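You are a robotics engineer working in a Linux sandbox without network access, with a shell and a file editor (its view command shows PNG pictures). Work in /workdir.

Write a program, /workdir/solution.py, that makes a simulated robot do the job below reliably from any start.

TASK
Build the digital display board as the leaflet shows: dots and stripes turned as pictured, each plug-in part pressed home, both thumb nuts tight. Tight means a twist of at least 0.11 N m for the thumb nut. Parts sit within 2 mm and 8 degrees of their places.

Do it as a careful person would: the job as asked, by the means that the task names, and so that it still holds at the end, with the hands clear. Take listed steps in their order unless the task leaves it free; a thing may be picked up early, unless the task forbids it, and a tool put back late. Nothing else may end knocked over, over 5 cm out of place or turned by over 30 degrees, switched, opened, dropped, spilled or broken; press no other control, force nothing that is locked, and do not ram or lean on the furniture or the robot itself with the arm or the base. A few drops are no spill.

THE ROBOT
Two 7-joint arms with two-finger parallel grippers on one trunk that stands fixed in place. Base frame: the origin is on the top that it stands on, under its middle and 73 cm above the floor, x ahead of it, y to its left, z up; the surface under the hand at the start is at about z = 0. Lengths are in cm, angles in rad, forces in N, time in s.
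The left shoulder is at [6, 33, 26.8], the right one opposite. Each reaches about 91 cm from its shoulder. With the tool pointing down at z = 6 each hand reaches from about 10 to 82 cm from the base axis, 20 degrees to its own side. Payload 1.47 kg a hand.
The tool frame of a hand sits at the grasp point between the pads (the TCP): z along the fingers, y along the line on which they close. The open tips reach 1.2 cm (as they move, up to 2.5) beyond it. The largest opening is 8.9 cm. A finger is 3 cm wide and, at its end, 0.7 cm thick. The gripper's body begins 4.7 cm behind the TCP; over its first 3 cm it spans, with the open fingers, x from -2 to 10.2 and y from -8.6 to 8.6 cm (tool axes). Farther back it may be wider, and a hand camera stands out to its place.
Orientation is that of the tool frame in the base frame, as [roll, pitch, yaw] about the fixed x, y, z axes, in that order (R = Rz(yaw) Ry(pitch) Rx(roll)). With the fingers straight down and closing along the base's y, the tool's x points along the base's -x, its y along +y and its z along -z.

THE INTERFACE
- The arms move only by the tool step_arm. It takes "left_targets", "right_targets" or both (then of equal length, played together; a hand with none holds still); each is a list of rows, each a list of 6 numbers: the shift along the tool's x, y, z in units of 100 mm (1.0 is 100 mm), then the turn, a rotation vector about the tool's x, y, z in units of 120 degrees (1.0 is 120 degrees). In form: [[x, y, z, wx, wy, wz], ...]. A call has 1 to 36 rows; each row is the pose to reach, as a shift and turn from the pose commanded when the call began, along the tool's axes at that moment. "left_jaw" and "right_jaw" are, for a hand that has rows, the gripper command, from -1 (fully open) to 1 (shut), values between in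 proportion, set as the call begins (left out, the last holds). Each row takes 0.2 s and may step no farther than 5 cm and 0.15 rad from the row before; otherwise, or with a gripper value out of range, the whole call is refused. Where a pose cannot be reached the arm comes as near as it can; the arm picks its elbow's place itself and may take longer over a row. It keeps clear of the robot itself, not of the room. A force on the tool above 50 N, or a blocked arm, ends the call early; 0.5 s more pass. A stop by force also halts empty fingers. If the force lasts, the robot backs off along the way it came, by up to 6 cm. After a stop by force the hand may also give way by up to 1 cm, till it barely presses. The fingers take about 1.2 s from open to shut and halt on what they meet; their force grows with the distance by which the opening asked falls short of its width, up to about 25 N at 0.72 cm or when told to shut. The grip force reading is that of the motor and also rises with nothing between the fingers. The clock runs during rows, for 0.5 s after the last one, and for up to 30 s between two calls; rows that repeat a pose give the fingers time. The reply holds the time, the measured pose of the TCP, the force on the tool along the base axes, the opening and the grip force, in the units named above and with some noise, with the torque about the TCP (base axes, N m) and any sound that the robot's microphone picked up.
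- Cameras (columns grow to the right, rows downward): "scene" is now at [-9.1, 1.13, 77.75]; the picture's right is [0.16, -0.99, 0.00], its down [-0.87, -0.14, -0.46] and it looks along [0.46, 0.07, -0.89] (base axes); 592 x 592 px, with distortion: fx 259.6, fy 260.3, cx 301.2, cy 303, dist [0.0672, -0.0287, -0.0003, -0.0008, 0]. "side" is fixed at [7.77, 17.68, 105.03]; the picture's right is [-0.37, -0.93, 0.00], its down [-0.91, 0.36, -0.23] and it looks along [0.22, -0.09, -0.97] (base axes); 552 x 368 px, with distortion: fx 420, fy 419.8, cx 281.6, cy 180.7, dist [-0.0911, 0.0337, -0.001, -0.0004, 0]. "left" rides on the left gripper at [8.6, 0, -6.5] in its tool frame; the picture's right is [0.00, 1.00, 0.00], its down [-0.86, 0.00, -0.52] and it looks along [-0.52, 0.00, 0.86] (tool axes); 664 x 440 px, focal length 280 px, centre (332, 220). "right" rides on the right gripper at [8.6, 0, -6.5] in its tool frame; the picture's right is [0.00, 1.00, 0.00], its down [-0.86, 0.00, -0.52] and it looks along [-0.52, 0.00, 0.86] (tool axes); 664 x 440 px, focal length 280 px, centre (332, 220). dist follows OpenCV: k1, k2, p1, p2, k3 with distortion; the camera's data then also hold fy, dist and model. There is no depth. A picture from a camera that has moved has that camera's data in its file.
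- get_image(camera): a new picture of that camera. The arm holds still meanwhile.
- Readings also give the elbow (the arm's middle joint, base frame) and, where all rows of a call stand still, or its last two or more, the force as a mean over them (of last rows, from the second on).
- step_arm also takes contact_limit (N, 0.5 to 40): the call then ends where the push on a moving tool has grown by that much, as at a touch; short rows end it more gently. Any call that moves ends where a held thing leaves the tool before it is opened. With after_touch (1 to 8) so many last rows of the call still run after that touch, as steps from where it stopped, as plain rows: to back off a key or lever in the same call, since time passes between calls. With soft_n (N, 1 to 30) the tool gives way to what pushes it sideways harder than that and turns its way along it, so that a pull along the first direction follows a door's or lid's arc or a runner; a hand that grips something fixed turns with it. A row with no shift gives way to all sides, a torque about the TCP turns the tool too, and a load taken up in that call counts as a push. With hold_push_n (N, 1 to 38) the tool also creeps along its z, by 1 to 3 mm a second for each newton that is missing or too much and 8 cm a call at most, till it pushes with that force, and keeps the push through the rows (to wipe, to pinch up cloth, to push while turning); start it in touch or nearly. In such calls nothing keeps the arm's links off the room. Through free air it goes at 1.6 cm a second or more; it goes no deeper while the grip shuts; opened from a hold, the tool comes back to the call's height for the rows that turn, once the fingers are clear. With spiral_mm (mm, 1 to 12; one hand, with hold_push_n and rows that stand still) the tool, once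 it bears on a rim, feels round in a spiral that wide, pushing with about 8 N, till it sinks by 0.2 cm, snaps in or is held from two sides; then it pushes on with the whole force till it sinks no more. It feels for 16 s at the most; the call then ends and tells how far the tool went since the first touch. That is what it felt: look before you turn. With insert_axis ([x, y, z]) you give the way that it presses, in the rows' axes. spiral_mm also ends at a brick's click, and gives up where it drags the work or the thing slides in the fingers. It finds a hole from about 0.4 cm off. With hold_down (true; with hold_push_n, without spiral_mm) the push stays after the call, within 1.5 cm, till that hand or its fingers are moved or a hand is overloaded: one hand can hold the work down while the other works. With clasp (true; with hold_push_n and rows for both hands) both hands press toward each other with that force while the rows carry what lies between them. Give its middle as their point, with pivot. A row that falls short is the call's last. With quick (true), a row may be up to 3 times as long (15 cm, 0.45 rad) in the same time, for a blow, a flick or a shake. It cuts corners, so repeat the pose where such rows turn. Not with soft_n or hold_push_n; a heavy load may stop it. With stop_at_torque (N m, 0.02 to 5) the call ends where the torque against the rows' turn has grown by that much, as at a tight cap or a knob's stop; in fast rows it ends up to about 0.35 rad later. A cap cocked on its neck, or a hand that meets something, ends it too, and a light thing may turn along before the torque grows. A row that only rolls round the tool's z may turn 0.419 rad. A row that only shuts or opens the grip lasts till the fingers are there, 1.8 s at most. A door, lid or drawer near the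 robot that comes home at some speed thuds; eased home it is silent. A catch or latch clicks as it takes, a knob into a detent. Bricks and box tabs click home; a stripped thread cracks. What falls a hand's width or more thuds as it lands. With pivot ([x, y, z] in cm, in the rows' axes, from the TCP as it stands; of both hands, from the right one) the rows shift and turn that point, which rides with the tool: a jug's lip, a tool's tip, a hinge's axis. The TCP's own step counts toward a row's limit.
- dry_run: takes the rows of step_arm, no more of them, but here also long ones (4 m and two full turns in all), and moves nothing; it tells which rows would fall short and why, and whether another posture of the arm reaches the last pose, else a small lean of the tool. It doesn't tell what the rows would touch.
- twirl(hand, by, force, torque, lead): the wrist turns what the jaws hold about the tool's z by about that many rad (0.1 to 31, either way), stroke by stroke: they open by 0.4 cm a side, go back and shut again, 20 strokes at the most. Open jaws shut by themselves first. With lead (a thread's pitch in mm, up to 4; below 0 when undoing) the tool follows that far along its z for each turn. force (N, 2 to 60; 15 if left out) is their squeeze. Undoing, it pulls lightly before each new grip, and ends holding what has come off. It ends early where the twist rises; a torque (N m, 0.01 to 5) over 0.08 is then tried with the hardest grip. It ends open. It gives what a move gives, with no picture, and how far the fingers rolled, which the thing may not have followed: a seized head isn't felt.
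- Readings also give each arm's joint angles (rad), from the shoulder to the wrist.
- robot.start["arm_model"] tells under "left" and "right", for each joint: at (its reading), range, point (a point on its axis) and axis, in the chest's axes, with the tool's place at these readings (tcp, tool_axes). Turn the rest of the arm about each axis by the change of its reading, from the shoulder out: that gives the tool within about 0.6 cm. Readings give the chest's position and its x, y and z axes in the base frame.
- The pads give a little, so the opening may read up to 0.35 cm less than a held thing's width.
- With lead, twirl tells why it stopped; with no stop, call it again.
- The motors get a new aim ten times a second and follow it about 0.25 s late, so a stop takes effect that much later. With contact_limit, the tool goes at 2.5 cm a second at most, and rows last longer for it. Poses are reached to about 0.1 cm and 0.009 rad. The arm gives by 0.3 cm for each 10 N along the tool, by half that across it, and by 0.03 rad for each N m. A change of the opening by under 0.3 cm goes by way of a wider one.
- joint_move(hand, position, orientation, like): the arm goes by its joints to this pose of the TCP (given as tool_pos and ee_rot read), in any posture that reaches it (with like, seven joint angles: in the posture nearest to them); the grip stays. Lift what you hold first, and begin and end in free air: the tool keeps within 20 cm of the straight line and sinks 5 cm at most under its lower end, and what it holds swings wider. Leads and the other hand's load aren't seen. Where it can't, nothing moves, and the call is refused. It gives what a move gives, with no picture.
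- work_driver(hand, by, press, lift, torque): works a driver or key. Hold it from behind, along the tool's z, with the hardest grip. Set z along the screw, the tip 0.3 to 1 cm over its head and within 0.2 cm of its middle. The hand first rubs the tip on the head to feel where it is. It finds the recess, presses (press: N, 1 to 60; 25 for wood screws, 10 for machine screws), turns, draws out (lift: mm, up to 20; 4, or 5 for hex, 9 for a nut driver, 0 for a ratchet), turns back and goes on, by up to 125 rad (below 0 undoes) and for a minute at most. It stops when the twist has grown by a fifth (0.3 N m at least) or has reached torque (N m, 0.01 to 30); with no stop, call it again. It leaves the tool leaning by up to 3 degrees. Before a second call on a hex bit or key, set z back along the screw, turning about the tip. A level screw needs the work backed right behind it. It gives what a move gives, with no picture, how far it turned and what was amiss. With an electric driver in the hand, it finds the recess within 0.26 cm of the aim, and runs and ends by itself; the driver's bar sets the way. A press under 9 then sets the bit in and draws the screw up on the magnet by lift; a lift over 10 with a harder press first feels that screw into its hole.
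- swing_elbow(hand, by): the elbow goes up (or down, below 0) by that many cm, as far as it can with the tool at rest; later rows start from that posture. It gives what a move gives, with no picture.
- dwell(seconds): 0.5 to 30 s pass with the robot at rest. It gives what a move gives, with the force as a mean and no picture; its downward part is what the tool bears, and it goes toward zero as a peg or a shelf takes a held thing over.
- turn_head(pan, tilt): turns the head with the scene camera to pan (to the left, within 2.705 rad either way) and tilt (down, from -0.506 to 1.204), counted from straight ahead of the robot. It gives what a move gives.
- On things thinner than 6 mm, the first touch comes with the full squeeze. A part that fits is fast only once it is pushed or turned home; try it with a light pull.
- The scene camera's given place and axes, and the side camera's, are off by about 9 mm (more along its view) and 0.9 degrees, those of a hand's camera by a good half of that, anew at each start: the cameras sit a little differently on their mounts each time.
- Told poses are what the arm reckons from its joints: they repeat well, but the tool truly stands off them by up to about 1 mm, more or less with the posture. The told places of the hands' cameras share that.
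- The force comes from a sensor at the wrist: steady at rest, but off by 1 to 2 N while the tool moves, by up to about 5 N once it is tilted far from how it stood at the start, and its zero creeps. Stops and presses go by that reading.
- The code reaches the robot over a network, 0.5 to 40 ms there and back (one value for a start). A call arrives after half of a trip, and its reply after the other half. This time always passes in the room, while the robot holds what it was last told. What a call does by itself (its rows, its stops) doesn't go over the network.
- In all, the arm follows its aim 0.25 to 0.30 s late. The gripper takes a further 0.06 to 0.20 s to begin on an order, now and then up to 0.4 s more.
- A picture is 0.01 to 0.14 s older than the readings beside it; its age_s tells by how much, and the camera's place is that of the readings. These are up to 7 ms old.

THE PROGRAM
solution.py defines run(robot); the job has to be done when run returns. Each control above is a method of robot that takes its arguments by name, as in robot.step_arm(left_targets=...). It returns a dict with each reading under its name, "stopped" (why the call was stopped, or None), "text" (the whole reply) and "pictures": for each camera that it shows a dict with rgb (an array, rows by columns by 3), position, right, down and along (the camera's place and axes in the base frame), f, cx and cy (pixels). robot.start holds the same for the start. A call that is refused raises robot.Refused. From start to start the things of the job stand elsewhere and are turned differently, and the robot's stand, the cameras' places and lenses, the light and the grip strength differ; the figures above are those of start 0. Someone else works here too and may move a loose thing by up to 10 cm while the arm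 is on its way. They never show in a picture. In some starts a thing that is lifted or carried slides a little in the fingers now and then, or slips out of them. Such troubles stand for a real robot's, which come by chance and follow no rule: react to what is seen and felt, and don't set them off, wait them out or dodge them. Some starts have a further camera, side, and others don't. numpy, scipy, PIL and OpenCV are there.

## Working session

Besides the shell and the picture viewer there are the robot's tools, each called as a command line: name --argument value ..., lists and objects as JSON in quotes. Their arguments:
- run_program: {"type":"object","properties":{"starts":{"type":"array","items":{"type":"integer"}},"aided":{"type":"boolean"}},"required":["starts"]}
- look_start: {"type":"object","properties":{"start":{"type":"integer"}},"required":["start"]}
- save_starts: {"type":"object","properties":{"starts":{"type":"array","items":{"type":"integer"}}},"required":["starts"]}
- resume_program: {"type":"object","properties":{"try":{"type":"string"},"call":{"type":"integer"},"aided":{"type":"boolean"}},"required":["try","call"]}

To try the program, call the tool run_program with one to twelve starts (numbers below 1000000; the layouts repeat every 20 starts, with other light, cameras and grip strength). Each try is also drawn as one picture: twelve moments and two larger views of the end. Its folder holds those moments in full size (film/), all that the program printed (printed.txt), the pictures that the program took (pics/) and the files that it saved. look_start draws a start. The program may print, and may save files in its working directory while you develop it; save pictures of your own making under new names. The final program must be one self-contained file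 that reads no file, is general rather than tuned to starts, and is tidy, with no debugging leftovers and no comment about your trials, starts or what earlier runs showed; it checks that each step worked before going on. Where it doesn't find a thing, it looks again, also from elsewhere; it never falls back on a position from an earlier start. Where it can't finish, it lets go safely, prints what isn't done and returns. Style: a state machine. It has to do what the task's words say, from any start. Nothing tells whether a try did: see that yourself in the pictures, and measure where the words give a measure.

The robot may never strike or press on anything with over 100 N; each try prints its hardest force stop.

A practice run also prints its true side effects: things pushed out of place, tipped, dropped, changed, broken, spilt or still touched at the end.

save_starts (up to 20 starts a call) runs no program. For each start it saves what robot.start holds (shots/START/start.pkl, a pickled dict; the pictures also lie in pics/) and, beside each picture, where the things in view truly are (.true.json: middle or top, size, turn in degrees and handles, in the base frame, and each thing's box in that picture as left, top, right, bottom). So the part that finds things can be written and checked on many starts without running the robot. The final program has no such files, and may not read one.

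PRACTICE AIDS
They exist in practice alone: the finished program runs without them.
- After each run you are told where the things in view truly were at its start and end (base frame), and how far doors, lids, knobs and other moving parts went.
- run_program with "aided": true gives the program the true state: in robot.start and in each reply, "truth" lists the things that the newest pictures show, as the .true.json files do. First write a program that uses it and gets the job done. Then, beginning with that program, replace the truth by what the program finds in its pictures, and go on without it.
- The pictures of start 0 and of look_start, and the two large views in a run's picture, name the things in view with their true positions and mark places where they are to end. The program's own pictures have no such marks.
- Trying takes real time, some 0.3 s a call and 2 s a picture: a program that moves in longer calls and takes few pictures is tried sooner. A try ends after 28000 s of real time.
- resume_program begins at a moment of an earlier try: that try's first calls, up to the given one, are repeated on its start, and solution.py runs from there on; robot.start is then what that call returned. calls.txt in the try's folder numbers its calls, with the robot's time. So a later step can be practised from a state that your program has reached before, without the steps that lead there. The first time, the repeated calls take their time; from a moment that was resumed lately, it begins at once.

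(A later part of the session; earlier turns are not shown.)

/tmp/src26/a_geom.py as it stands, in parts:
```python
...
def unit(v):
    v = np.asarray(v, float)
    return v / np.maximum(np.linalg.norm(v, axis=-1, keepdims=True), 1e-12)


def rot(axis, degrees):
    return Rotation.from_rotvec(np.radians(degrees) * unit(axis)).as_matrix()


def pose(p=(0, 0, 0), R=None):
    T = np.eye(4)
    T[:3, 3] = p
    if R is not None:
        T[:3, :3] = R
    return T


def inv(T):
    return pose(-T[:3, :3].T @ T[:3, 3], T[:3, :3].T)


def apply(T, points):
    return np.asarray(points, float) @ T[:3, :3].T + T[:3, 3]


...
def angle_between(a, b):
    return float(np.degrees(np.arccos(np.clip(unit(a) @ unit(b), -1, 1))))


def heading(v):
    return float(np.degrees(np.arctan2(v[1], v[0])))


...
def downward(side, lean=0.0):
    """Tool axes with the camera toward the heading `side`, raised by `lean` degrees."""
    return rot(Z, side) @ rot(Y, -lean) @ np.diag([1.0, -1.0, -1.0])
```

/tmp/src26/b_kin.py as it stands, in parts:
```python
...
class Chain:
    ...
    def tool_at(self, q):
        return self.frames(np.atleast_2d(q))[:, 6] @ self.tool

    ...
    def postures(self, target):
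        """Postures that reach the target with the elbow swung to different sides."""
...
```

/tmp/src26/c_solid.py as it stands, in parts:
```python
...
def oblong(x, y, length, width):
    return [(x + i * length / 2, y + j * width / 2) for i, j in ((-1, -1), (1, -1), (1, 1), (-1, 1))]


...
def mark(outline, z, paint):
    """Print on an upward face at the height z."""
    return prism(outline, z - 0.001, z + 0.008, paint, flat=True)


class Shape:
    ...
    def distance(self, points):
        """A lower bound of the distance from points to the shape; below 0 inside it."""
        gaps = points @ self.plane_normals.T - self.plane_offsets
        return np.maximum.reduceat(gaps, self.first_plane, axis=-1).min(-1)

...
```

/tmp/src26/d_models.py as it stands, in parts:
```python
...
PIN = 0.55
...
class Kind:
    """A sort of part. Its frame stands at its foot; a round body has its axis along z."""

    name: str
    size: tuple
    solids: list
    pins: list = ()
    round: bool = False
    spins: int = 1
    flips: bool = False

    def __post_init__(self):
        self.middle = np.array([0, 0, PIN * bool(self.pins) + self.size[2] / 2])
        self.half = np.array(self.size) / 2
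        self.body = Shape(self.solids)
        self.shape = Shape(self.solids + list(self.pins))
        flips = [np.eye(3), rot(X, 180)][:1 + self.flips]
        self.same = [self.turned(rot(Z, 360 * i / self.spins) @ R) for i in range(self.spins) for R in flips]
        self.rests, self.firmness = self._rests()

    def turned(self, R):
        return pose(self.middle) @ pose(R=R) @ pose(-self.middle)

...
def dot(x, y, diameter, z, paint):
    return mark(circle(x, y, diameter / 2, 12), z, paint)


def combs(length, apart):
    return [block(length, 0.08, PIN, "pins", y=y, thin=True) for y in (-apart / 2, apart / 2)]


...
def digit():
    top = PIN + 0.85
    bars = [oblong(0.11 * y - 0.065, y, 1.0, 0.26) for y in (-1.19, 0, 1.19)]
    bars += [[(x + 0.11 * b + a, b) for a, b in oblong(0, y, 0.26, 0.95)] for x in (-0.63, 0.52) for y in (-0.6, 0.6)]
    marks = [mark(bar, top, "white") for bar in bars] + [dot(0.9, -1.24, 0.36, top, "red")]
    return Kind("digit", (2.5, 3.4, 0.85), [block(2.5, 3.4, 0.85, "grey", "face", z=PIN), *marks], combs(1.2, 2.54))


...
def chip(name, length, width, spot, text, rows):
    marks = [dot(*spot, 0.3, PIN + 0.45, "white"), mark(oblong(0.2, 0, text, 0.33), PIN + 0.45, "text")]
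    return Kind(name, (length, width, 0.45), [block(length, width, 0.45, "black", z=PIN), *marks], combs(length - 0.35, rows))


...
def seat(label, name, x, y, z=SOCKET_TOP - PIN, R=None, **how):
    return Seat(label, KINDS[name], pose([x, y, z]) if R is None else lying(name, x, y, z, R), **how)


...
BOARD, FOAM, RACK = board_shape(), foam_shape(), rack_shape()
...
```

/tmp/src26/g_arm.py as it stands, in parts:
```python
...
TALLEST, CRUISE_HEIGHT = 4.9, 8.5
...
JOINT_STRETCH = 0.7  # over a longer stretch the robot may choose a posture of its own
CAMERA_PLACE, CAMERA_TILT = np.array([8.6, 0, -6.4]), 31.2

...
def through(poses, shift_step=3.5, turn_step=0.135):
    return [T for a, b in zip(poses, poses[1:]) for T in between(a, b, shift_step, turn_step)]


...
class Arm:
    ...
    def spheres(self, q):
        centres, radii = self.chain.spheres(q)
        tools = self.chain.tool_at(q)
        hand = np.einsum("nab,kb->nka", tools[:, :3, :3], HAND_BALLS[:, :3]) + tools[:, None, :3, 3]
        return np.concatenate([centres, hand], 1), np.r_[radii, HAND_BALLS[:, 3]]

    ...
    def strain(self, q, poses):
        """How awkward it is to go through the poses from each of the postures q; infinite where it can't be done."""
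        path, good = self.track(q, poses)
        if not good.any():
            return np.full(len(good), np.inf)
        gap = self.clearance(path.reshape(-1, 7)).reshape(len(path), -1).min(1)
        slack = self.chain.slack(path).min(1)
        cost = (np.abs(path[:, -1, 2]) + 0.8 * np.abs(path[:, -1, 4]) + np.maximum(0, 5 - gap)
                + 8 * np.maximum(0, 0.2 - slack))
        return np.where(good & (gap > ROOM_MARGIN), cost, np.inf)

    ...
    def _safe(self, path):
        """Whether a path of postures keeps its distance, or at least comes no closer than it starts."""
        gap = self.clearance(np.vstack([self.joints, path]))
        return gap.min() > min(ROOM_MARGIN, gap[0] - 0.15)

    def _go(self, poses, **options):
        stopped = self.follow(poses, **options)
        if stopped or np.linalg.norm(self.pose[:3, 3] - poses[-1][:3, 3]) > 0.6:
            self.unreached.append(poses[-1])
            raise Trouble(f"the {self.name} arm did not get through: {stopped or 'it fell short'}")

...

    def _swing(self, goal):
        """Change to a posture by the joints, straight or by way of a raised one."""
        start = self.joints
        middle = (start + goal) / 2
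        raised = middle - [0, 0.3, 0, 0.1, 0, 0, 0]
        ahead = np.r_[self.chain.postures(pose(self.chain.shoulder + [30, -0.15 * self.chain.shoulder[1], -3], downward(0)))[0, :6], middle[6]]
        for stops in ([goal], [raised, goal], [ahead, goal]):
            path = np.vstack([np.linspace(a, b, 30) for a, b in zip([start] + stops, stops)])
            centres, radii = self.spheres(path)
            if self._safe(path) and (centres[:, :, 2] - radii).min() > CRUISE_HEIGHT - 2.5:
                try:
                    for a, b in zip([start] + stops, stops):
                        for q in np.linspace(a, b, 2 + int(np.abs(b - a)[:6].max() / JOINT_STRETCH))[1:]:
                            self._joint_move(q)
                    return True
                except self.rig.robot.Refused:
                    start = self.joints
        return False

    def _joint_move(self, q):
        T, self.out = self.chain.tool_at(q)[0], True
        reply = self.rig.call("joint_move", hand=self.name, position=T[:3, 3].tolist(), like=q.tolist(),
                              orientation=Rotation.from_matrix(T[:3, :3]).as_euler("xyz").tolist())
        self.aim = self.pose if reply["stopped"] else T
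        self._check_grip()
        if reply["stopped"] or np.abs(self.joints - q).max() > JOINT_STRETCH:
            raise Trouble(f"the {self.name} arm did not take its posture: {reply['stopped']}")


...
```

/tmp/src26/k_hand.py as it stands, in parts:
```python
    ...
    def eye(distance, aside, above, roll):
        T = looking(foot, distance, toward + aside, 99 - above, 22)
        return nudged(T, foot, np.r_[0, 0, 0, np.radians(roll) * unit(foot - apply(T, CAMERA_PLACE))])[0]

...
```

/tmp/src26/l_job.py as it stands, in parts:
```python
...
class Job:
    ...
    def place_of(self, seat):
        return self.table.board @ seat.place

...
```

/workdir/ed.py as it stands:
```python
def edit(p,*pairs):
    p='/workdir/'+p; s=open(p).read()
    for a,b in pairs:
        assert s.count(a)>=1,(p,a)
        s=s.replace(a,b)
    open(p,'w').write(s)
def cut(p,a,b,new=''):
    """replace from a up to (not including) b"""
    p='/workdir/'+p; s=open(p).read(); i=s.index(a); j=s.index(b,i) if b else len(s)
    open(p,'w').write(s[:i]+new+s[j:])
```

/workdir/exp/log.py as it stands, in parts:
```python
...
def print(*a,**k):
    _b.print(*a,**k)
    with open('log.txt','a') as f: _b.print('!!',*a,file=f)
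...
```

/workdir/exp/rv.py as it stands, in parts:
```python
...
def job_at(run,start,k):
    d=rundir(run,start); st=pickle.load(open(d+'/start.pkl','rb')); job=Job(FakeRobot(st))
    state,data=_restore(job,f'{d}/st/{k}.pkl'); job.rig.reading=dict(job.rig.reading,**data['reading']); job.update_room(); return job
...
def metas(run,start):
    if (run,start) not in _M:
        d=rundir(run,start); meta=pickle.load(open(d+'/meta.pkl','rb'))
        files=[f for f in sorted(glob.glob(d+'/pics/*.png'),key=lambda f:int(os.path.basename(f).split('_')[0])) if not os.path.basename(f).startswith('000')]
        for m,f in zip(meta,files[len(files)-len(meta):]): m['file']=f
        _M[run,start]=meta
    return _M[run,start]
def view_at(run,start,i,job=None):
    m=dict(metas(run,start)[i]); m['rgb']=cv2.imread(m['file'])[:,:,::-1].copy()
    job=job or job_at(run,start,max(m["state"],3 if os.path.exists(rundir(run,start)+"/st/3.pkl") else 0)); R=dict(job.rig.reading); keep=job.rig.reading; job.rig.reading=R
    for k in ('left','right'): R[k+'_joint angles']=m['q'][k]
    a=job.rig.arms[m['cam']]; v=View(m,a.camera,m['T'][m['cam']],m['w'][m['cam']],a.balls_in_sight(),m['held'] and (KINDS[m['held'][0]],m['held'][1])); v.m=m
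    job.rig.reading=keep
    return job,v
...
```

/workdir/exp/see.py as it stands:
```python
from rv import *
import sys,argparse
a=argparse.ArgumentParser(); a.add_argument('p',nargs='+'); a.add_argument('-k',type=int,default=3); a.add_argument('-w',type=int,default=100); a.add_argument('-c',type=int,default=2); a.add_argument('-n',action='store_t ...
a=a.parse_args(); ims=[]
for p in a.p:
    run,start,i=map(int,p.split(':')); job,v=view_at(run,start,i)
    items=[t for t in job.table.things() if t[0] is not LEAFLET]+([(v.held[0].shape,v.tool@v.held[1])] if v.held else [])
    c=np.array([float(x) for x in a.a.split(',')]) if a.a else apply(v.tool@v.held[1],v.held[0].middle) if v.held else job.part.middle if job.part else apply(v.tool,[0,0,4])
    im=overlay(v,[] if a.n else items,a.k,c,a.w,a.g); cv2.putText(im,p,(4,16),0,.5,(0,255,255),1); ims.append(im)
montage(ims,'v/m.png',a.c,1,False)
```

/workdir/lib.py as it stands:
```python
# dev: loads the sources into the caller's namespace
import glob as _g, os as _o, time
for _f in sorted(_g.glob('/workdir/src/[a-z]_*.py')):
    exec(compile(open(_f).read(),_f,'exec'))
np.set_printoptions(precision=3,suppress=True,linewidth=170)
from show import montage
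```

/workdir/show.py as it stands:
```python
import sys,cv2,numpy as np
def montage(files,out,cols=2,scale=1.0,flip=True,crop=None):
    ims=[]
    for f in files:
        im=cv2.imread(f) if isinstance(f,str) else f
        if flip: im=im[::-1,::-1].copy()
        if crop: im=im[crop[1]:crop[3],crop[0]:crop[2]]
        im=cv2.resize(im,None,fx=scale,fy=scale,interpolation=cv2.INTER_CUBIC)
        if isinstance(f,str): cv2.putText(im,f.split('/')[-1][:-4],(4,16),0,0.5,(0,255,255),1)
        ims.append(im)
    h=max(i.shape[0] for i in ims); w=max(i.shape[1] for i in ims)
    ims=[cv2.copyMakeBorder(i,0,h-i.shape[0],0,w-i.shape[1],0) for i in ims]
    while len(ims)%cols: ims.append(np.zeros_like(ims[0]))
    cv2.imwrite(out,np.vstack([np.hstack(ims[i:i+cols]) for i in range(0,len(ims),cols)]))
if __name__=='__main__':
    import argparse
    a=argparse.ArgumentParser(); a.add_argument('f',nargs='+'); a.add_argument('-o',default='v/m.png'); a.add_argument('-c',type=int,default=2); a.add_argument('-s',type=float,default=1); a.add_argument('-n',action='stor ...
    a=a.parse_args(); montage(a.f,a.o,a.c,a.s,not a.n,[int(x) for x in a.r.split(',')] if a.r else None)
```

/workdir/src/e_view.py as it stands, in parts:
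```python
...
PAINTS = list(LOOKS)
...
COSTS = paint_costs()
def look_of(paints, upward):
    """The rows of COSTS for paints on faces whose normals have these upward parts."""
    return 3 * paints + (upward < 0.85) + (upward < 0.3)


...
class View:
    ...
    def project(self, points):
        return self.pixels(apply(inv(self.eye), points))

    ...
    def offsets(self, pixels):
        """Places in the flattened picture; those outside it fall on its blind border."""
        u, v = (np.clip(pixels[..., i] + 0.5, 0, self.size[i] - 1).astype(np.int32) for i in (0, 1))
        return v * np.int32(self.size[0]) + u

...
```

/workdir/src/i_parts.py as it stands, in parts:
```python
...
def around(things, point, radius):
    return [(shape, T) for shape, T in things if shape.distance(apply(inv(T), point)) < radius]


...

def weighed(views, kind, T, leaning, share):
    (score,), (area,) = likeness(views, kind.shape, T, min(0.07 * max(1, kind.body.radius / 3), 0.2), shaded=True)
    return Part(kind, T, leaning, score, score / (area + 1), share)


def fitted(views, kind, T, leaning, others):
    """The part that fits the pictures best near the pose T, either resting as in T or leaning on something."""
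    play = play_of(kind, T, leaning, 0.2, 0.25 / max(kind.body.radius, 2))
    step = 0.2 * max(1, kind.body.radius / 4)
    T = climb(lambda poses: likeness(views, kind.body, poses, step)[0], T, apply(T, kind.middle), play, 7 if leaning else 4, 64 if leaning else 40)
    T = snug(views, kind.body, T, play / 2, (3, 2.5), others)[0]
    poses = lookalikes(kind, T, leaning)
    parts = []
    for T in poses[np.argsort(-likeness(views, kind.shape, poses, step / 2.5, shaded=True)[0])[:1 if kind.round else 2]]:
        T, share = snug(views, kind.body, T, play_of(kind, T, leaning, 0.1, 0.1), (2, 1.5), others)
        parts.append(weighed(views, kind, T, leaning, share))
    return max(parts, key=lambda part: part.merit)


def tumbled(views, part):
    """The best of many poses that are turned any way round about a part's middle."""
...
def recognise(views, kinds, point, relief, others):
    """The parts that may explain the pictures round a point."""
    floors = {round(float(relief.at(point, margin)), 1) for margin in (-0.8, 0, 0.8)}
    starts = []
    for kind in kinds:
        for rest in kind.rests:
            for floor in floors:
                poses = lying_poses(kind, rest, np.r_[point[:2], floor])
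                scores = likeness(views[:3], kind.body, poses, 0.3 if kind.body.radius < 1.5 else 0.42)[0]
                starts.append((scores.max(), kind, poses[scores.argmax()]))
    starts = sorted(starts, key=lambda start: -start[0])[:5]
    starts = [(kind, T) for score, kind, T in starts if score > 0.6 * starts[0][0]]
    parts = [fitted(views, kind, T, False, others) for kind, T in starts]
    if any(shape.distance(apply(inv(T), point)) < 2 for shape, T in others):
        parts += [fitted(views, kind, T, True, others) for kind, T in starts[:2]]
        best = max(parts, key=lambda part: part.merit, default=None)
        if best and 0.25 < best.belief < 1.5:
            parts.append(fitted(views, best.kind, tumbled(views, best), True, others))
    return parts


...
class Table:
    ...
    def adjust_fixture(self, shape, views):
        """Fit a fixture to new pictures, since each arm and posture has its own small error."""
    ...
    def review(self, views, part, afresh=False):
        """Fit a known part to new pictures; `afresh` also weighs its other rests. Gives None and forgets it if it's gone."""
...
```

```bash
cd /workdir && sed -n '168,226p' runs/026_start41/log.txt | cut -c1-175; ./py - <<'E'
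from rv import *
M=metas(26,41)
for i in range(36,48):
    m=M[i]; print(i,m['tag'],[(x['centre'],x['yaw'],x['tilt']) for x in m['truth'] or [] if 'digit' in x['name'] and x['centre'][1]<-5.5])
E
```

```text
   #132 239 st r4  p=[27.32,21.7,7.28] F=[0.1,0.4,0.1] w=8.88  
   #133 pic 36 right e=[ 0.02  0.02 -0.02] [ 0 -1 -1]
  . review digit -> digit [20.63 24.73  0.98] up 1.00 yaw -64 m 5.1 s 0.41 l 0 moved [-0.07 -0.04 -0.  ]
[24] call 133 PLAN digit 4 
[25] call 133 PICK digit 4 right cost 3.7 w 3.4 gap 0.45 116/0/0 > 90/0/0 seats=True at [20.6 24.7 -0. ]
   #134 243 st r4 jaw=0.03 p=[20.73,24.34,7.19] F=[0.6,0.3,0.4] w=4.32  
   #135 244 st r5 lim=6 p=[20.76,24.36,5.64] F=[0.0,0.2,0.7] w=4.32  
   #136 246 st r3  p=[20.76,24.37,5.66] F=[-0.1,0.2,0.4] w=4.32  
   #137 pic 37 right e=[-0.05 -0.   -0.03] [1 2 5]
  . track [ 0.02 -0.04  0.  ] m 4.8 s 0.49
   #138 248 st r10 lim=4 p=[20.85,24.35,3.55] F=[0.1,0.4,0.5] w=4.32  
   #139 250 st r2 jaw=1.0 p=[20.85,24.35,3.56] F=[0.2,0.1,0.8] w=3.4  
   #140 252 st r7  p=[20.84,24.34,6.11] F=[0.3,0.4,0.2] w=3.4  
[26] call 140 SEAT digit 4 
   #141 255 st r14  p=[31.33,-8.36,8.45] F=[0.1,0.4,0.2] w=3.4  
   #142 257 st r6 lim=6 p=[31.28,-8.33,6.38] F=[-0.2,0.7,0.6] w=3.4  
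   #143 pic 38 right e=[-0.08 -0.05  0.08] [ 0 -1  2]
   #144 259 st r6  p=[31.3,-8.31,6.03] F=[-0.2,0.3,0.5] w=3.4  
   #145 262 st r18 lim=9.0 p=[31.34,-8.26,5.43] F=[-0.2,0.1,1.5] w=3.4 row 14: touch 
  . push 0.28 False
   #146 276 st r2 n=14.0 mm=4 axi=[8.560997981217789e-21,1.6458005724629885e-19,1.0] p=[31.29,-8.24,5.23] F=[-0.2,0.2,1.3] w=3.4 row 2: it sank and bears again, or is held fro
  . spiral 0.08 [0.02 0.1 ] False
   #147 277 st r2 jaw=0.14 p=[31.29,-8.24,5.23] F=[0.4,0.4,0.2] w=3.83  
   #148 279 st r5  p=[31.29,-8.26,7.72] F=[-0.1,0.5,-0.2] w=3.83  
[27] call 148 VERIFY digit 4 
   #149 pic 39 right e=[-0.   -0.02 -0.01] [0 0 0]
  . shows [ 0.01 -0.09  0.  ] m 1.8 s 0.40
   #150 280 st r4 jaw=-1.0 p=[35.8,-14.06,7.28] F=[0.2,0.3,0.2] w=8.84  
   #151 pic 40 right e=[ 0.03 -0.03  0.  ] [ 3  4 -2]
   #152 282 st r4  p=[26.76,-14.02,7.24] F=[-0.1,0.7,0.5] w=8.84  
   #153 pic 41 right e=[-0.01  0.01 -0.04] [-5 -1  0]
  . shows [-0.03  0.14  0.  ] m 1.2 s 0.32
!! digit 4: the part lies beside its seat
[28] call 153 RECOVER digit 4 
   #154 284 st r2  p=[26.77,-14.02,11.02] F=[-0.3,0.6,0.2] w=8.84  
[29] call 154 CHOOSE digit 4 
[30] call 154 INSPECT digit 4 
   #155 285 st r3 jaw=-1.0 p=[26.75,-13.87,6.13] F=[0.4,0.4,0.4] w=8.84  
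   #156 pic 42 right e=[0.03 0.   0.03] [ 4  0 -2]
   #157 287 st r4  p=[35.68,-13.96,6.04] F=[0.2,0.4,0.1] w=8.84  
   #158 pic 43 right e=[-0.04 -0.02 -0.06] [ 4  2 -1]
  . review digit -> digit [31.29 -7.7   2.91] up 0.97 yaw 90 m 1.9 s 0.75 l 1 moved [0.02 0.01 0.04]
[31] call 158 PLAN digit 4 
[32] call 158 PICK digit 4 right cost 2.8 w 3.4 gap 0.45 90/16/-0 > -90/30/0 seats=True at [31.3 -7.9  2. ]
   #159 290 st r7 jaw=0.03 p=[31.26,-7.32,7.59] F=[0.3,0.8,0.5] w=4.36  
   #160 291 st r3  p=[31.27,-7.33,7.6] F=[0.3,0.6,0.3] w=4.36  
   #161 pic 44 right e=[-0.04  0.06 -0.01] [-6 -4  1]
  . track [-0.02 -0.02  0.  ] m 1.8 s 0.76
   #162 294 st r10 lim=4 p=[31.33,-7.4,5.37] F=[0.3,0.5,0.0] w=4.36  
   #163 295 st r2 jaw=1.0 p=[31.29,-7.4,5.38] F=[-1.6,0.9,0.4] w=3.4  
   #164 297 st r6  p=[31.29,-7.4,5.84] F=[0.9,0.5,-1.1] w=3.4  
  . load 1.4
   #165 299 st r10 lim=4 p=[31.32,-7.4,5.51] F=[0.4,0.5,0.4] w=3.4 row 9: touch 
   #166 300 st r2 jaw=0.14 p=[31.32,-7.4,5.5] F=[0.7,0.6,0.3] w=3.83  
   #167 302 st r5  p=[31.4,-7.39,7.99] F=[0.4,0.7,-0.1] w=3.83  
!! digit 4: the part is fast in the board
[33] call 167 RECOVER digit 4 
   #168 303 st r1  p=[31.32,-7.43,10.94] F=[0.5,1.0,0.0] w=3.83  
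[34] call 168 CHOOSE digit 4 
36 INSPECT digit 4 []
37 PICK digit 4 []
38 SEAT digit 4 [([31.3, -8.0, 3.7], 90.0, 19)]
39 VERIFY digit 4 [([31.3, -7.7, 2.6], 90.0, 14)]
40 VERIFY digit 4 [([31.3, -7.7, 2.6], 90.0, 14)]
41 VERIFY digit 4 [([31.3, -7.7, 2.6], 90.0, 14)]
42 INSPECT digit 4 [([31.3, -7.7, 2.6], 90.0, 14)]
43 INSPECT digit 4 [([31.3, -7.7, 2.6], 90.0, 14)]
44 PICK digit 4 [([31.3, -7.7, 2.6], 90.0, 14)]
45 INSPECT digit 4 [([31.4, -7.7, 2.7], 90.0, 14)]
46 INSPECT digit 4 [([31.4, -7.7, 2.7], 90.0, 14)]
47 PICK digit 4 [([31.4, -7.7, 2.7], 90.0, 14)]
```

```bash
cd /workdir && ./py exp/see.py 26:41:35 26:41:36 26:41:37 -a 20.63,24.73,1 -w 110 -k 2 -c 3 -n
```

```text
(no output)
```

View /workdir/v/m.png

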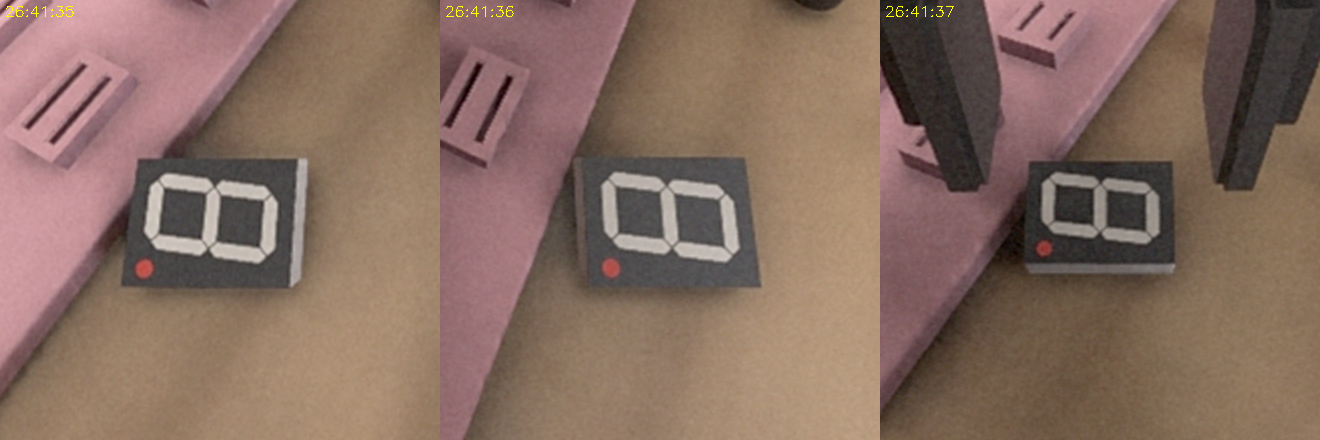

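```bash
cd /workdir && cat > exp/t_41.py <<'E'
from rv import *
import lib
job=job_at(26,41,23); V=[view_at(26,41,i,job)[1] for i in (35,36)]
f0=lib.fitted
def f(views,kind,T,leaning,others):
    p=f0(views,kind,T,leaning,others); print(kind.name,leaning,p.middle.round(2),f'tilt {angle_between(p.pose[:3,2],Z):.0f} yaw {heading(p.pose[:3,0]):.0f} score {p.score:.0f} m {p.match:.1f} s {p.share:.2f} merit {p.merit:.0f}',len(others)); return p
lib.fitted=f
for i in range(3):
    job=job_at(26,41,23)
    for shape,_ in around(job.table.fixtures.items(),job.part.middle,2): print('adj',job.table.adjust_fixture(shape,V))
    job.table.review(V,job.part,True)
print(FOAM.distance(apply(inv(job.table.fixtures[FOAM]),job.part.middle)))
E
./py exp/t_41.py
```

```text
digit False [20.63 24.73  0.98] tilt 0 yaw -64 score 58065 m 5.1 s 0.41 merit 55569 1
digit False [20.63 24.73  0.98] tilt 0 yaw -64 score 57922 m 5.1 s 0.42 merit 55676 1
digit False [20.63 24.79  1.13] tilt 40 yaw 117 score 44194 m 3.8 s 0.31 merit 35803 1
digit False [20.63 24.79  1.13] tilt 40 yaw 117 score 44200 m 3.8 s 0.31 merit 35840 1
  . review digit -> digit [20.63 24.73  0.98] up 1.00 yaw -64 m 5.1 s 0.42 l 0 moved [-0.08 -0.04 -0.  ]
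digit False [20.63 24.73  0.98] tilt 0 yaw -64 score 57968 m 5.1 s 0.41 merit 55630 1
digit False [20.63 24.73  0.98] tilt 0 yaw -64 score 58004 m 5.1 s 0.41 merit 55572 1
digit False [20.63 24.79  1.13] tilt 40 yaw 117 score 44192 m 3.8 s 0.31 merit 35878 1
digit False [20.61 24.78  1.13] tilt 40 yaw 117 score 44289 m 3.8 s 0.31 merit 35867 1
  . review digit -> digit [20.63 24.73  0.98] up 1.00 yaw -64 m 5.1 s 0.41 l 0 moved [-0.08 -0.04 -0.  ]
digit False [20.63 24.73  0.98] tilt 0 yaw -64 score 57939 m 5.1 s 0.41 merit 55565 1
digit False [20.63 24.73  0.98] tilt 0 yaw -64 score 58069 m 5.1 s 0.41 merit 55558 1
digit False [20.63 24.79  1.13] tilt 40 yaw 117 score 44224 m 3.8 s 0.31 merit 35891 1
digit False [20.61 24.78  1.13] tilt 40 yaw 116 score 44281 m 3.8 s 0.31 merit 35921 1
  . review digit -> digit [20.63 24.73  0.98] up 1.00 yaw -64 m 5.1 s 0.41 l 0 moved [-0.08 -0.04 -0.  ]
2.0758555979241615
```

```bash
cd /workdir && sed -n '/^class Shape/,$p' src/c_solid.py; sed -n '/^def mark/,/^def /p' src/c_solid.py | head -12
```

```text
class Shape:
    """Solids with sample points along their edges and over their faces."""

    def __init__(self, solids, step=0.1):
        self.solids = solids
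        bodies = [s for s in solids if not s.flat]
        self.corners = np.vstack([s.corners for s in bodies])
        self.centre = (self.corners.min(0) + self.corners.max(0)) / 2
        self.radius = np.linalg.norm(self.corners - self.centre, axis=1).max()
        self.step = step
        self.plane_normals = np.vstack([s.normals for s in bodies])
        self.plane_offsets = np.concatenate([s.offsets for s in bodies])
        self.first_plane = np.cumsum([0] + [len(s.faces) for s in bodies[:-1]])
        self._edges = None
        self._skins = {}

    def distance(self, points):
        """A lower bound of the distance from points to the shape; below 0 inside it."""
        gaps = points @ self.plane_normals.T - self.plane_offsets
        return np.maximum.reduceat(gaps, self.first_plane, axis=-1).min(-1)

    def hides(self, points, eye, grow=-0.005):
        """Which of the points the shape hides from the eye."""
        gaps = (points @ self.plane_normals.T - self.plane_offsets - grow).astype(np.float32)
        rate = (self.plane_normals @ eye - self.plane_offsets - grow).astype(np.float32) - gaps
        rate[np.abs(rate) < 1e-6] = 1e-6
        t = -gaps / rate
        enter = np.maximum.reduceat(np.where(rate < 0, t, 0), self.first_plane, axis=1)
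        leave = np.minimum.reduceat(np.where(rate > 0, t, 1), self.first_plane, axis=1)
        return (np.maximum(enter, 0) < leave).any(1)

    def in_drawing_order(self, eye):
        """The solids from the bottom up, and of those on one level the far ones first."""
        return sorted(self.solids, key=lambda s: (s.flat, round(s.corners[:, 2].min(), 1), -np.linalg.norm(s.corners.mean(0) - eye)))

    @property
    def edges(self):
        """Points on the edges, with the step to the next, the normals and paints of the two faces, and which are print."""
        if self._edges is None:
            rows, paints, printed = [], [], []
            for s in self.solids:
                if s.thin:
                    continue
                owner = {(f[i - 1], f[i]): k for k, f in enumerate(s.faces) for i in range(len(f))}
                for (i, j), a in owner.items():
                    b, along = owner[j, i], s.corners[j] - s.corners[i]
                    length = np.linalg.norm(along)
                    if i < j and length > 0.015:
                        n = max(1, round(length / self.step))
                        for t in (np.arange(n) + 0.5) / n:
                            rows.append([s.corners[i] + t * along, along / n, s.normals[a], s.normals[b]])
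                            paints.append([PAINTS.index(s.paints[a]), PAINTS.index(s.paints[b])])
                            printed.append(s.flat)
            self._edges = *np.array(rows).transpose(1, 0, 2), np.array(paints), np.array(printed)
        return self._edges

    def skin(self, step):
        """Points over the outer faces, with their normals scaled by the area that they stand for, and their paints."""
        if step not in self._skins:
            points, areas, paints = [], [], []
            marks = [s for s in self.solids if s.flat]
            for s in self.solids:
                for face, normal, paint in zip(s.faces, s.normals, s.paints):
                    if s.flat and face is not s.faces[-2]:
                        continue
                    p, area = scatter(s.corners[face], normal, step)
                    keep = self.distance(p + 0.02 * normal) > 0
                    for m in marks:
                        if m is not s:
                            keep &= ((p + 0.004 * normal) @ m.normals.T - m.offsets).max(1) > 0
                    points += list(p[keep])
                    areas += [normal * area] * keep.sum()
                    paints += [PAINTS.index(paint)] * keep.sum()
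            self._skins[step] = np.array(points, np.float32), np.array(areas, np.float32), np.array(paints)
        return self._skins[step]


def scatter(loop, normal, step):
    """Points spread evenly over a convex face, and the area of each."""
    sides = np.roll(loop, -1, 0) - loop
    u = unit(sides[np.linalg.norm(sides, axis=1).argmax()])
    axes = np.array([u, np.cross(normal, u)])
    flat = (loop - loop[0]) @ axes.T
    low, span = flat.min(0), np.ptp(flat, axis=0)
    n = np.maximum(1, np.round(span / step)).astype(int)
    grid = low + (np.argwhere(np.ones(n)) + 0.5) * span / n
    points = loop[0] + grid @ axes
    inward = np.cross(normal, sides)
    points = points[(points @ inward.T >= np.sum(inward * loop, 1)).all(1)]
    return points, np.linalg.norm(np.cross(loop, np.roll(loop, -1, 0)).sum(0)) / 2 / max(len(points), 1)
def mark(outline, z, paint):
    """Print on an upward face at the height z."""
    return prism(outline, z - 0.001, z + 0.008, paint, flat=True)


class Shape:
    """Solids with sample points along their edges and over their faces."""

    def __init__(self, solids, step=0.1):
        self.solids = solids
        bodies = [s for s in solids if not s.flat]
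        self.corners = np.vstack([s.corners for s in bodies])
```

```bash
cd /workdir && cat > /tmp/e4.py <<'E'
import sys; sys.path.insert(0,'/workdir')
from ed import *
edit('src/d_models.py',
 ('''    flips: bool = False

    def __post_init__''','''    flips: bool = False
    dotted: bool = False  # its last solid is a dot that tells which way round it is

    def __post_init__'''),
 ('''z=PIN), *marks], combs(1.2, 2.54))''','''z=PIN), *marks], combs(1.2, 2.54), dotted=True)'''),
 ('''    marks = [dot(*spot, 0.3, PIN + 0.45, "white"), mark(oblong(0.2, 0, text, 0.33), PIN + 0.45, "text")]''',
  '''    marks = [mark(oblong(0.2, 0, text, 0.33), PIN + 0.45, "text"), dot(*spot, 0.3, PIN + 0.45, "white")]'''),
 ('''combs(length - 0.35, rows))''','''combs(length - 0.35, rows), dotted=True)'''))
edit('src/i_parts.py',
 ('''def weighed(''','''def dot_shows(views, kind, T):
    """How plainly a part's dot shows near where the pose T has it, from 0 to about 5."""
    views = [view for view in views if unit(view.eye[:3, 3] - T[:3, 3]) @ T[:3, 2] > 0.3]
    if not kind.dotted or not views:
        return 0.0
    body, spot = kind.solids[0], kind.solids[-1]
    points = spot.corners.mean(0) + 0.05 * np.stack(np.meshgrid(*[np.arange(-6, 7)] * 2, [0]), -1)[:, :, 0]
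    face, paint = (COSTS[look_of(PAINTS.index(solid.paints[-2]), 0.5)] for solid in (body, spot))
    colours = [view.colours.ravel()[view.offsets(view.project(apply(T, points)))] for view in views]
    gains = [(face[bins] - paint[bins]) * (kind.body.distance(points - 0.1 * Z) < 0) for bins in colours]
    return max(0.0, *[cv2.blur(gain, (4, 4)).max() for gain in gains])


def weighed('''),
 ('''    return max(parts, key=lambda part: part.merit)


def tumbled''','''    return max(parts, key=lambda part: part.merit * (1 + 0.1 * dot_shows(views, kind, part.pose)))


def tumbled'''),
 ('''    if any(shape.distance(apply(inv(T), point)) < 2 for shape, T in others):
        parts += [fitted''','''    best = max(parts, key=lambda part: part.merit, default=None)
    if best and (around(others, best.middle, best.kind.body.radius + 0.7) or best.share < 0.55 < best.belief):
        parts += [fitted'''),
 ('''        best = max(parts, key=lambda part: part.merit, default=None)
        if best and 0.25 < best.belief < 1.5:''','''        best = max(parts, key=lambda part: part.merit)
        if 0.25 < best.belief < 1.5:'''))
E
python3 /tmp/e4.py; sed -n '/^def prism/,/^def mark/p' src/c_solid.py; ./py exp/t_41.py | tail -9; cat > exp/t_dot.py <<'E'
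from rv import *
import sys,collections
R=collections.defaultdict(list)
for s in (120,41,47,48,51,52,57,59):
    for i,m in enumerate(metas(26,s)):
        w=m['tag'].split(' ',1)
        if w[0] in('PICK','VERIFY','INSPECT') and ('digit' in w[1] or 'chip' in w[1]):
            job,v=view_at(26,s,i); k=job.seat.kind
            if w[0]=='VERIFY': T=job.place_of(job.seat)
            elif w[0]=='PICK': T=job.part.pose
            else: continue
            if T[2,2]<0.8: continue
            a,b=dot_shows([v],k,T),dot_shows([v],k,T@k.turned(rot(Z,180)))
            R[w[0],k.name].append(f'{a:.1f}/{b:.1f}'+(f'({s}:{i})' if a<b+1 else ''))
for k,v in R.items(): print(k,' '.join(v))
E
./py exp/t_dot.py
```

```text
def prism(outline, z0, z1, paint, top=None, bottom=None, **flags):
    """A convex outline drawn up from z0 to z1; `paint` is one for all sides, or a list."""
    outline = np.array(outline, float)
    n = len(outline)
    if np.sum(outline[:, 0] * np.roll(outline[:, 1], -1) - outline[:, 1] * np.roll(outline[:, 0], -1)) < 0:
        outline = outline[::-1]
    sides = [paint] * n if isinstance(paint, str) else list(paint)
    corners = np.vstack([np.c_[outline, np.full(n, z0)], np.c_[outline, np.full(n, z1)]])
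    faces = [[i, (i + 1) % n, (i + 1) % n + n, i + n] for i in range(n)] + [list(range(n, 2 * n)), list(range(n))[::-1]]
    return Solid(corners, faces, sides + [top or sides[0], bottom or sides[0]], **flags)


def oblong(x, y, length, width):
    return [(x + i * length / 2, y + j * width / 2) for i, j in ((-1, -1), (1, -1), (1, 1), (-1, 1))]


def circle(x, y, radius, n=24):
    a = (np.arange(n) + 0.5) * 2 * np.pi / n
    return np.c_[x + radius * np.cos(a), y + radius * np.sin(a)]


def mark(outline, z, paint):
  . review digit -> digit [20.63 24.72  1.1 ] up 0.96 yaw 116 m 5.4 s 0.73 l 1 moved [-0.07 -0.05  0.12]
digit False [20.62 24.75  0.98] tilt 0 yaw 117 score 58947 m 5.2 s 0.39 merit 54934 1
digit False [20.63 24.75  0.98] tilt 0 yaw 117 score 58923 m 5.2 s 0.39 merit 54866 1
digit False [20.63 24.79  1.13] tilt 40 yaw 117 score 44200 m 3.8 s 0.31 merit 35878 1
digit False [20.63 24.79  1.13] tilt 40 yaw 117 score 44185 m 3.8 s 0.31 merit 35840 1
digit True [20.63 24.72  1.1 ] tilt 16 yaw 116 score 61501 m 5.4 s 0.73 merit 68114 1
digit True [20.63 24.72  1.1 ] tilt 16 yaw 116 score 61508 m 5.4 s 0.73 merit 68030 1
  . review digit -> digit [20.63 24.72  1.1 ] up 0.96 yaw 116 m 5.4 s 0.73 l 1 moved [-0.07 -0.05  0.12]
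2.0758555979241615
('PICK', 'digit') 3.4/0.0 2.4/0.0 3.1/0.0 1.9/0.0 2.6/0.0 1.4/0.0 2.2/0.0 0.0/2.5(41:37) 2.5/0.0 3.3/0.0 3.7/0.0 3.6/0.0 2.1/0.0 2.6/0.0 2.9/0.0 2.2/0.0 0.3/0.5(48:22) 2.9/0.0 3.6/0.0 3.5/0.0 3.1/0.0 3.8/0.0 2.6/0.0 2.0/0.0 2.2/0.0 2.0/0.0 3.9/0.0 2.7/0.0 1.6/0.0 1.4/0.0 2.1/0.0 2.8/0.0 2.8/0.0 2.8/0.0 1.9/0.0 1.3/0.0 2.7/0.0 3.2/0.0 2.9/0.0 1.6/0.0
('VERIFY', 'digit') 2.5/0.0 3.1/0.0 1.2/0.0 2.8/0.0 3.0/0.0 3.4/0.0 2.6/0.0 0.0/2.5(41:39) 0.0/3.4(41:40) 0.0/3.8(41:41) 2.3/0.0 2.4/0.0 3.3/0.0 1.5/0.0 2.4/0.0 3.4/0.0 3.5/0.0 3.6/0.0 3.4/0.0 3.4/0.0 3.0/0.0 3.1/0.0 1.8/0.0 2.8/0.0 3.8/0.0 1.5/0.0 2.1/0.0 2.6/0.0 2.5/0.0 1.7/0.0 2.9/0.0 2.9/0.0 2.8/0.0 1.4/0.0 3.2/0.0
('PICK', 'long chip') 3.7/0.2 4.6/0.0 4.4/0.0 5.0/0.1 4.8/0.0 5.0/0.0 5.1/0.1 2.3/0.0
('VERIFY', 'long chip') 4.9/0.0 4.2/0.0 4.5/0.0 3.6/0.0 4.1/0.0 4.7/0.0 4.9/0.0 4.1/0.0 4.5/0.0
('PICK', 'short chip') 5.2/0.7 3.9/2.6 5.0/1.4 4.0/0.2 5.1/2.6 1.4/0.5(59:101)
('VERIFY', 'short chip') 4.8/1.3 4.3/0.5 4.1/0.6 2.9/0.4 5.0/1.6 4.3/1.3
```

```bash
cd /workdir && cat > /tmp/e5.py <<'E'
import sys; sys.path.insert(0,'/workdir')
from ed import *
cut('src/g_arm.py','    def _swing(self, goal):','    def _joint_move(self, q):','''    def _airy(self, postures):
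        """Whether the way by the joints through the postures keeps its distance and stays above the things on the table."""
        path = np.vstack([np.linspace(a, b, 2 + int(np.abs(b - a).max() / 0.08)) for a, b in zip([self.joints, *postures], postures)])
        centres, radii = self.spheres(path)
        return self._safe(path) and (centres[:, :, 2] - radii).min() > CRUISE_HEIGHT - 2.5

    def _swing(self, goal):
        """Change to a posture by the joints, straight or by way of a raised one."""
        for bend in np.copysign(BENT_WRIST, goal[5]) * np.array([1, -1]):
            bent = np.r_[self.joints[:5], bend, self.joints[6]]
            if abs(self.joints[5]) < 0.6 * BENT_WRIST and self._airy([bent]):
                self._go(through([self.aim, self.chain.tool_at(bent)[0]]), rest=1)
        middle = (self.joints + goal) / 2
        raised = middle - [0, 0.3, 0, 0.1, 0, 0, 0]
        ahead = np.r_[self.chain.postures(pose(self.chain.shoulder + [30, -0.15 * self.chain.shoulder[1], -3], downward(0)))[0, :6], middle[6]]
        for way in ([goal], [raised, goal], [ahead, goal]):
            stops = np.vstack([np.linspace(a, b, 2 + int(np.abs(b - a)[:6].max() / JOINT_STRETCH))[1:] for a, b in zip([self.joints, *way], way)])
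            stops[:-1, 5] = np.copysign(np.maximum(np.abs(stops[:-1, 5]), BENT_WRIST), stops[:-1, 5])
            if self._airy(stops):
                with suppress(self.rig.robot.Refused):
                    for q in stops:
                        self._joint_move(q)
                    return True
        return False

''')
edit('src/g_arm.py',
 ('''CAMERA_PLACE, CAMERA_TILT''','''BENT_WRIST = 0.3  # a move by the joints neither starts nor ends with the wrist straight
CAMERA_PLACE, CAMERA_TILT''') ,
 ('''                + 8 * np.maximum(0, 0.2 - slack))''','''                + 8 * np.maximum(0, 0.2 - slack) + 5 * np.maximum(0, BENT_WRIST - np.abs(path[:, :, 5]).min(1)))'''))
E
python3 /tmp/e5.py; grep -n "BENT_WRIST =" src/g_arm.py; sed -n '585,668p' runs/026_start41/log.txt | cut -c1-170 | grep -v " pic "
```

```text
9:BENT_WRIST = 0.3  # a move by the joints neither starts nor ends with the wrist straight
   #418 720 st l2 jaw=0.68 p=[26.64,-2.32,4.93] F=[-0.4,-0.2,-0.6] w=1.39  
   #419 721 st l5  p=[26.69,-2.31,7.44] F=[-0.2,-0.2,-0.7] w=1.39  
[102] call 419 VERIFY short chip 
[103] call 420 CHOOSE short chip 
[104] call 420 INSPECT brown capacitor 
   #421 723 st l2  p=[26.7,-2.27,10.98] F=[-0.3,-0.3,-0.6] w=1.39  
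   #422 725 jo l0 dq=0.06 p=[24.61,-11.79,18.97] F=[-0.5,-0.5,-0.3] w=1.39  
   #423 727 jo l0 dq=0.03 p=[27.12,-9.92,22.2] F=[-0.6,-0.6,-0.4] w=1.39  
   #424 729 jo l0 dq=0.03 p=[24.13,1.22,15.27] F=[0.1,-0.6,-0.2] w=1.39  
   #425 731 jo l0 dq=0.01 p=[10.26,17.99,10.95] F=[0.3,-0.3,-0.4] w=1.39  
   #426 733 st l3 jaw=-1.0 p=[10.23,17.98,7.57] F=[-0.3,-0.2,-0.4] w=8.88  
   #428 735 st l4  p=[17.98,22.63,7.54] F=[-0.3,-0.2,-0.5] w=8.88  
  . review brown capacitor -> brown capacitor [14.39 19.97  0.5 ] up -0.01 yaw -12 m 3.9 s 0.66 l 0 moved [ 0.05  0.04 -0.  ]
[105] call 429 PLAN brown capacitor 
[106] call 429 PICK brown capacitor left cost 10.9 w 1.0 gap 0.45 -101/7/0 > -0/8/0 seats=False at [14.6 21.3  0.5]
!! brown capacitor: the left arm finds no free way to [14.3 19.7  7.6]
[107] call 429 RECOVER brown capacitor 
   #430 740 st l1  p=[18.0,22.62,11.04] F=[0.0,-0.6,-0.4] w=8.88  
[108] call 430 CHOOSE brown capacitor 
[109] call 430 INSPECT brown capacitor 
   #431 741 st l3 jaw=-1.0 p=[18.17,22.54,6.89] F=[0.2,-0.2,-0.7] w=8.88  
   #433 743 st l4  p=[10.21,18.15,6.83] F=[0.0,-0.2,-0.4] w=8.88  
  . review brown capacitor -> brown capacitor [14.37 19.97  0.5 ] up -0.01 yaw -13 m 3.9 s 0.69 l 0 moved [-0.01  0.   -0.  ]
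[110] call 434 PLAN brown capacitor 
[111] call 434 PICK brown capacitor left cost 11.2 w 1.0 gap 0.45 79/8/0 > 180/7/-0 seats=False at [14.6 21.3  0.5]
   #435 746 st l2  p=[10.23,18.15,11.04] F=[-0.3,-0.3,-0.5] w=8.88  
   #436 748 jo l0 dq=0.02 p=[27.7,2.48,17.17] F=[-0.5,-0.3,-0.5] w=8.88  
   #437 750 jo l0 dq=0.01 p=[37.43,-0.47,29.91] F=[-0.4,-0.3,-0.2] w=8.88  
   #438 751 jo l0 dq=0.00 p=[38.64,6.89,30.09] F=[-0.3,-0.5,-0.4] w=8.88  
   #439 752 jo l0 dq=0.01 p=[36.02,28.11,23.79] F=[-0.2,-0.5,-0.7] w=8.88  
   #440 754 jo l0 dq=0.01 p=[47.05,26.71,30.59] F=[-0.2,-0.7,-0.4] w=8.88  
   #441 755 jo l0 dq=0.02 p=[45.68,10.84,30.99] F=[-0.2,-0.4,-0.6] w=8.88  
   #442 757 jo l0 dq=0.02 p=[30.27,4.59,17.98] F=[-0.1,-0.3,-0.5] w=8.88  
   REFUSED joint_move it found no way there; nothing moved
!! brown capacitor: the left arm finds no free way to [14.4 20.2  7.6]
[112] call 442 RECOVER brown capacitor 
[113] call 442 CHOOSE brown capacitor 
[114] call 442 INSPECT brown capacitor 
   #443 760 jo l0 dq=0.00 p=[24.47,12.47,11.91] F=[-0.3,-0.2,-0.5] w=8.88  
   REFUSED joint_move it found no way there; nothing moved
   #444 761 jo l0 dq=0.01 p=[29.85,10.49,19.16] F=[-0.1,-0.5,-0.4] w=8.88  
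   REFUSED joint_move it found no way there; nothing moved
   #445 762 jo l0 dq=0.12 p=[41.03,5.51,33.0] F=[0.4,-0.8,-0.4] w=8.88  
   #446 764 jo l0 dq=0.01 p=[48.42,16.92,40.96] F=[-0.1,-0.5,-0.2] w=8.88  
   #447 765 jo l0 dq=0.00 p=[46.65,29.19,33.8] F=[-0.1,-0.3,-0.5] w=8.88  
   #448 767 jo l0 dq=0.01 p=[36.01,28.05,23.75] F=[-0.1,-0.1,-0.5] w=8.88  
   #449 768 jo l0 dq=0.01 p=[47.83,29.7,29.99] F=[0.1,-0.6,-0.9] w=8.88  
   #450 770 jo l0 dq=0.01 p=[49.17,16.59,29.62] F=[-0.1,-0.1,-0.5] w=8.88  
   #451 771 jo l0 dq=0.04 p=[36.09,10.04,16.94] F=[-0.1,-0.6,-0.9] w=8.88  
   REFUSED joint_move it found no way there; nothing moved
   #452 772 jo l0 dq=0.02 p=[36.23,-0.88,29.25] F=[-0.1,-0.6,0.4] w=8.88  
   #453 774 jo l0 dq=0.02 p=[38.58,-2.43,42.58] F=[-0.2,-0.8,-0.3] w=8.88  
   #454 776 jo l0 dq=0.03 p=[44.02,4.0,48.73] F=[0.1,-0.3,0.1] w=8.88  
   #455 777 jo l0 dq=0.07 p=[48.88,12.76,43.46] F=[-0.2,-0.4,-0.2] w=8.88  
   #456 778 jo l0 dq=0.09 p=[47.15,19.27,29.81] F=[0.1,-0.3,-0.3] w=8.88  
   #457 780 jo l0 dq=0.03 p=[35.78,22.38,16.4] F=[-0.2,0.0,-0.3] w=8.88  
   #458 781 jo l0 dq=0.03 p=[18.13,22.49,11.04] F=[-0.2,-0.1,-0.4] w=8.88  
   #459 783 st l4 jaw=-1.0 p=[18.09,22.55,6.86] F=[0.1,-0.1,-0.6] w=8.88  
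   #461 784 st l4  p=[10.21,18.11,6.81] F=[0.2,0.0,-0.5] w=8.88  
  . review brown capacitor -> brown capacitor [14.37 19.98  0.5 ] up -0.01 yaw -14 m 4.0 s 0.68 l 0 moved [-0.01  0.   -0.  ]
[115] call 462 PLAN brown capacitor 
!! brown capacitor: there is no way to take hold of the part
[116] call 462 RECOVER brown capacitor 
   #463 795 st l2  p=[10.31,18.1,11.02] F=[-0.1,-0.3,-0.6] w=8.88  
[117] call 463 CHOOSE brown capacitor 
[118] call 463 INSPECT brown capacitor 
   #464 797 st l3 jaw=-1.0 p=[10.29,18.09,6.86] F=[0.0,-0.1,-0.4] w=8.88  
   #466 798 st l4  p=[18.09,22.67,6.86] F=[-0.1,-0.2,-0.8] w=8.88  
  . review brown capacitor -> brown capacitor [14.38 19.94  0.5 ] up 0.01 yaw -8 m 3.9 s 0.68 l 0 moved [ 0.01 -0.03  0.  ]
[119] call 467 PLAN brown capacitor 
!! brown capacitor: there is no way to take hold of the part
[120] call 467 RECOVER brown capacitor 
   #468 809 st l2  p=[18.08,22.68,11.05] F=[-0.1,-0.3,-0.7] w=8.88  
[121] call 468 CHOOSE brown capacitor 
[122] call 468 INSPECT brown capacitor 
```

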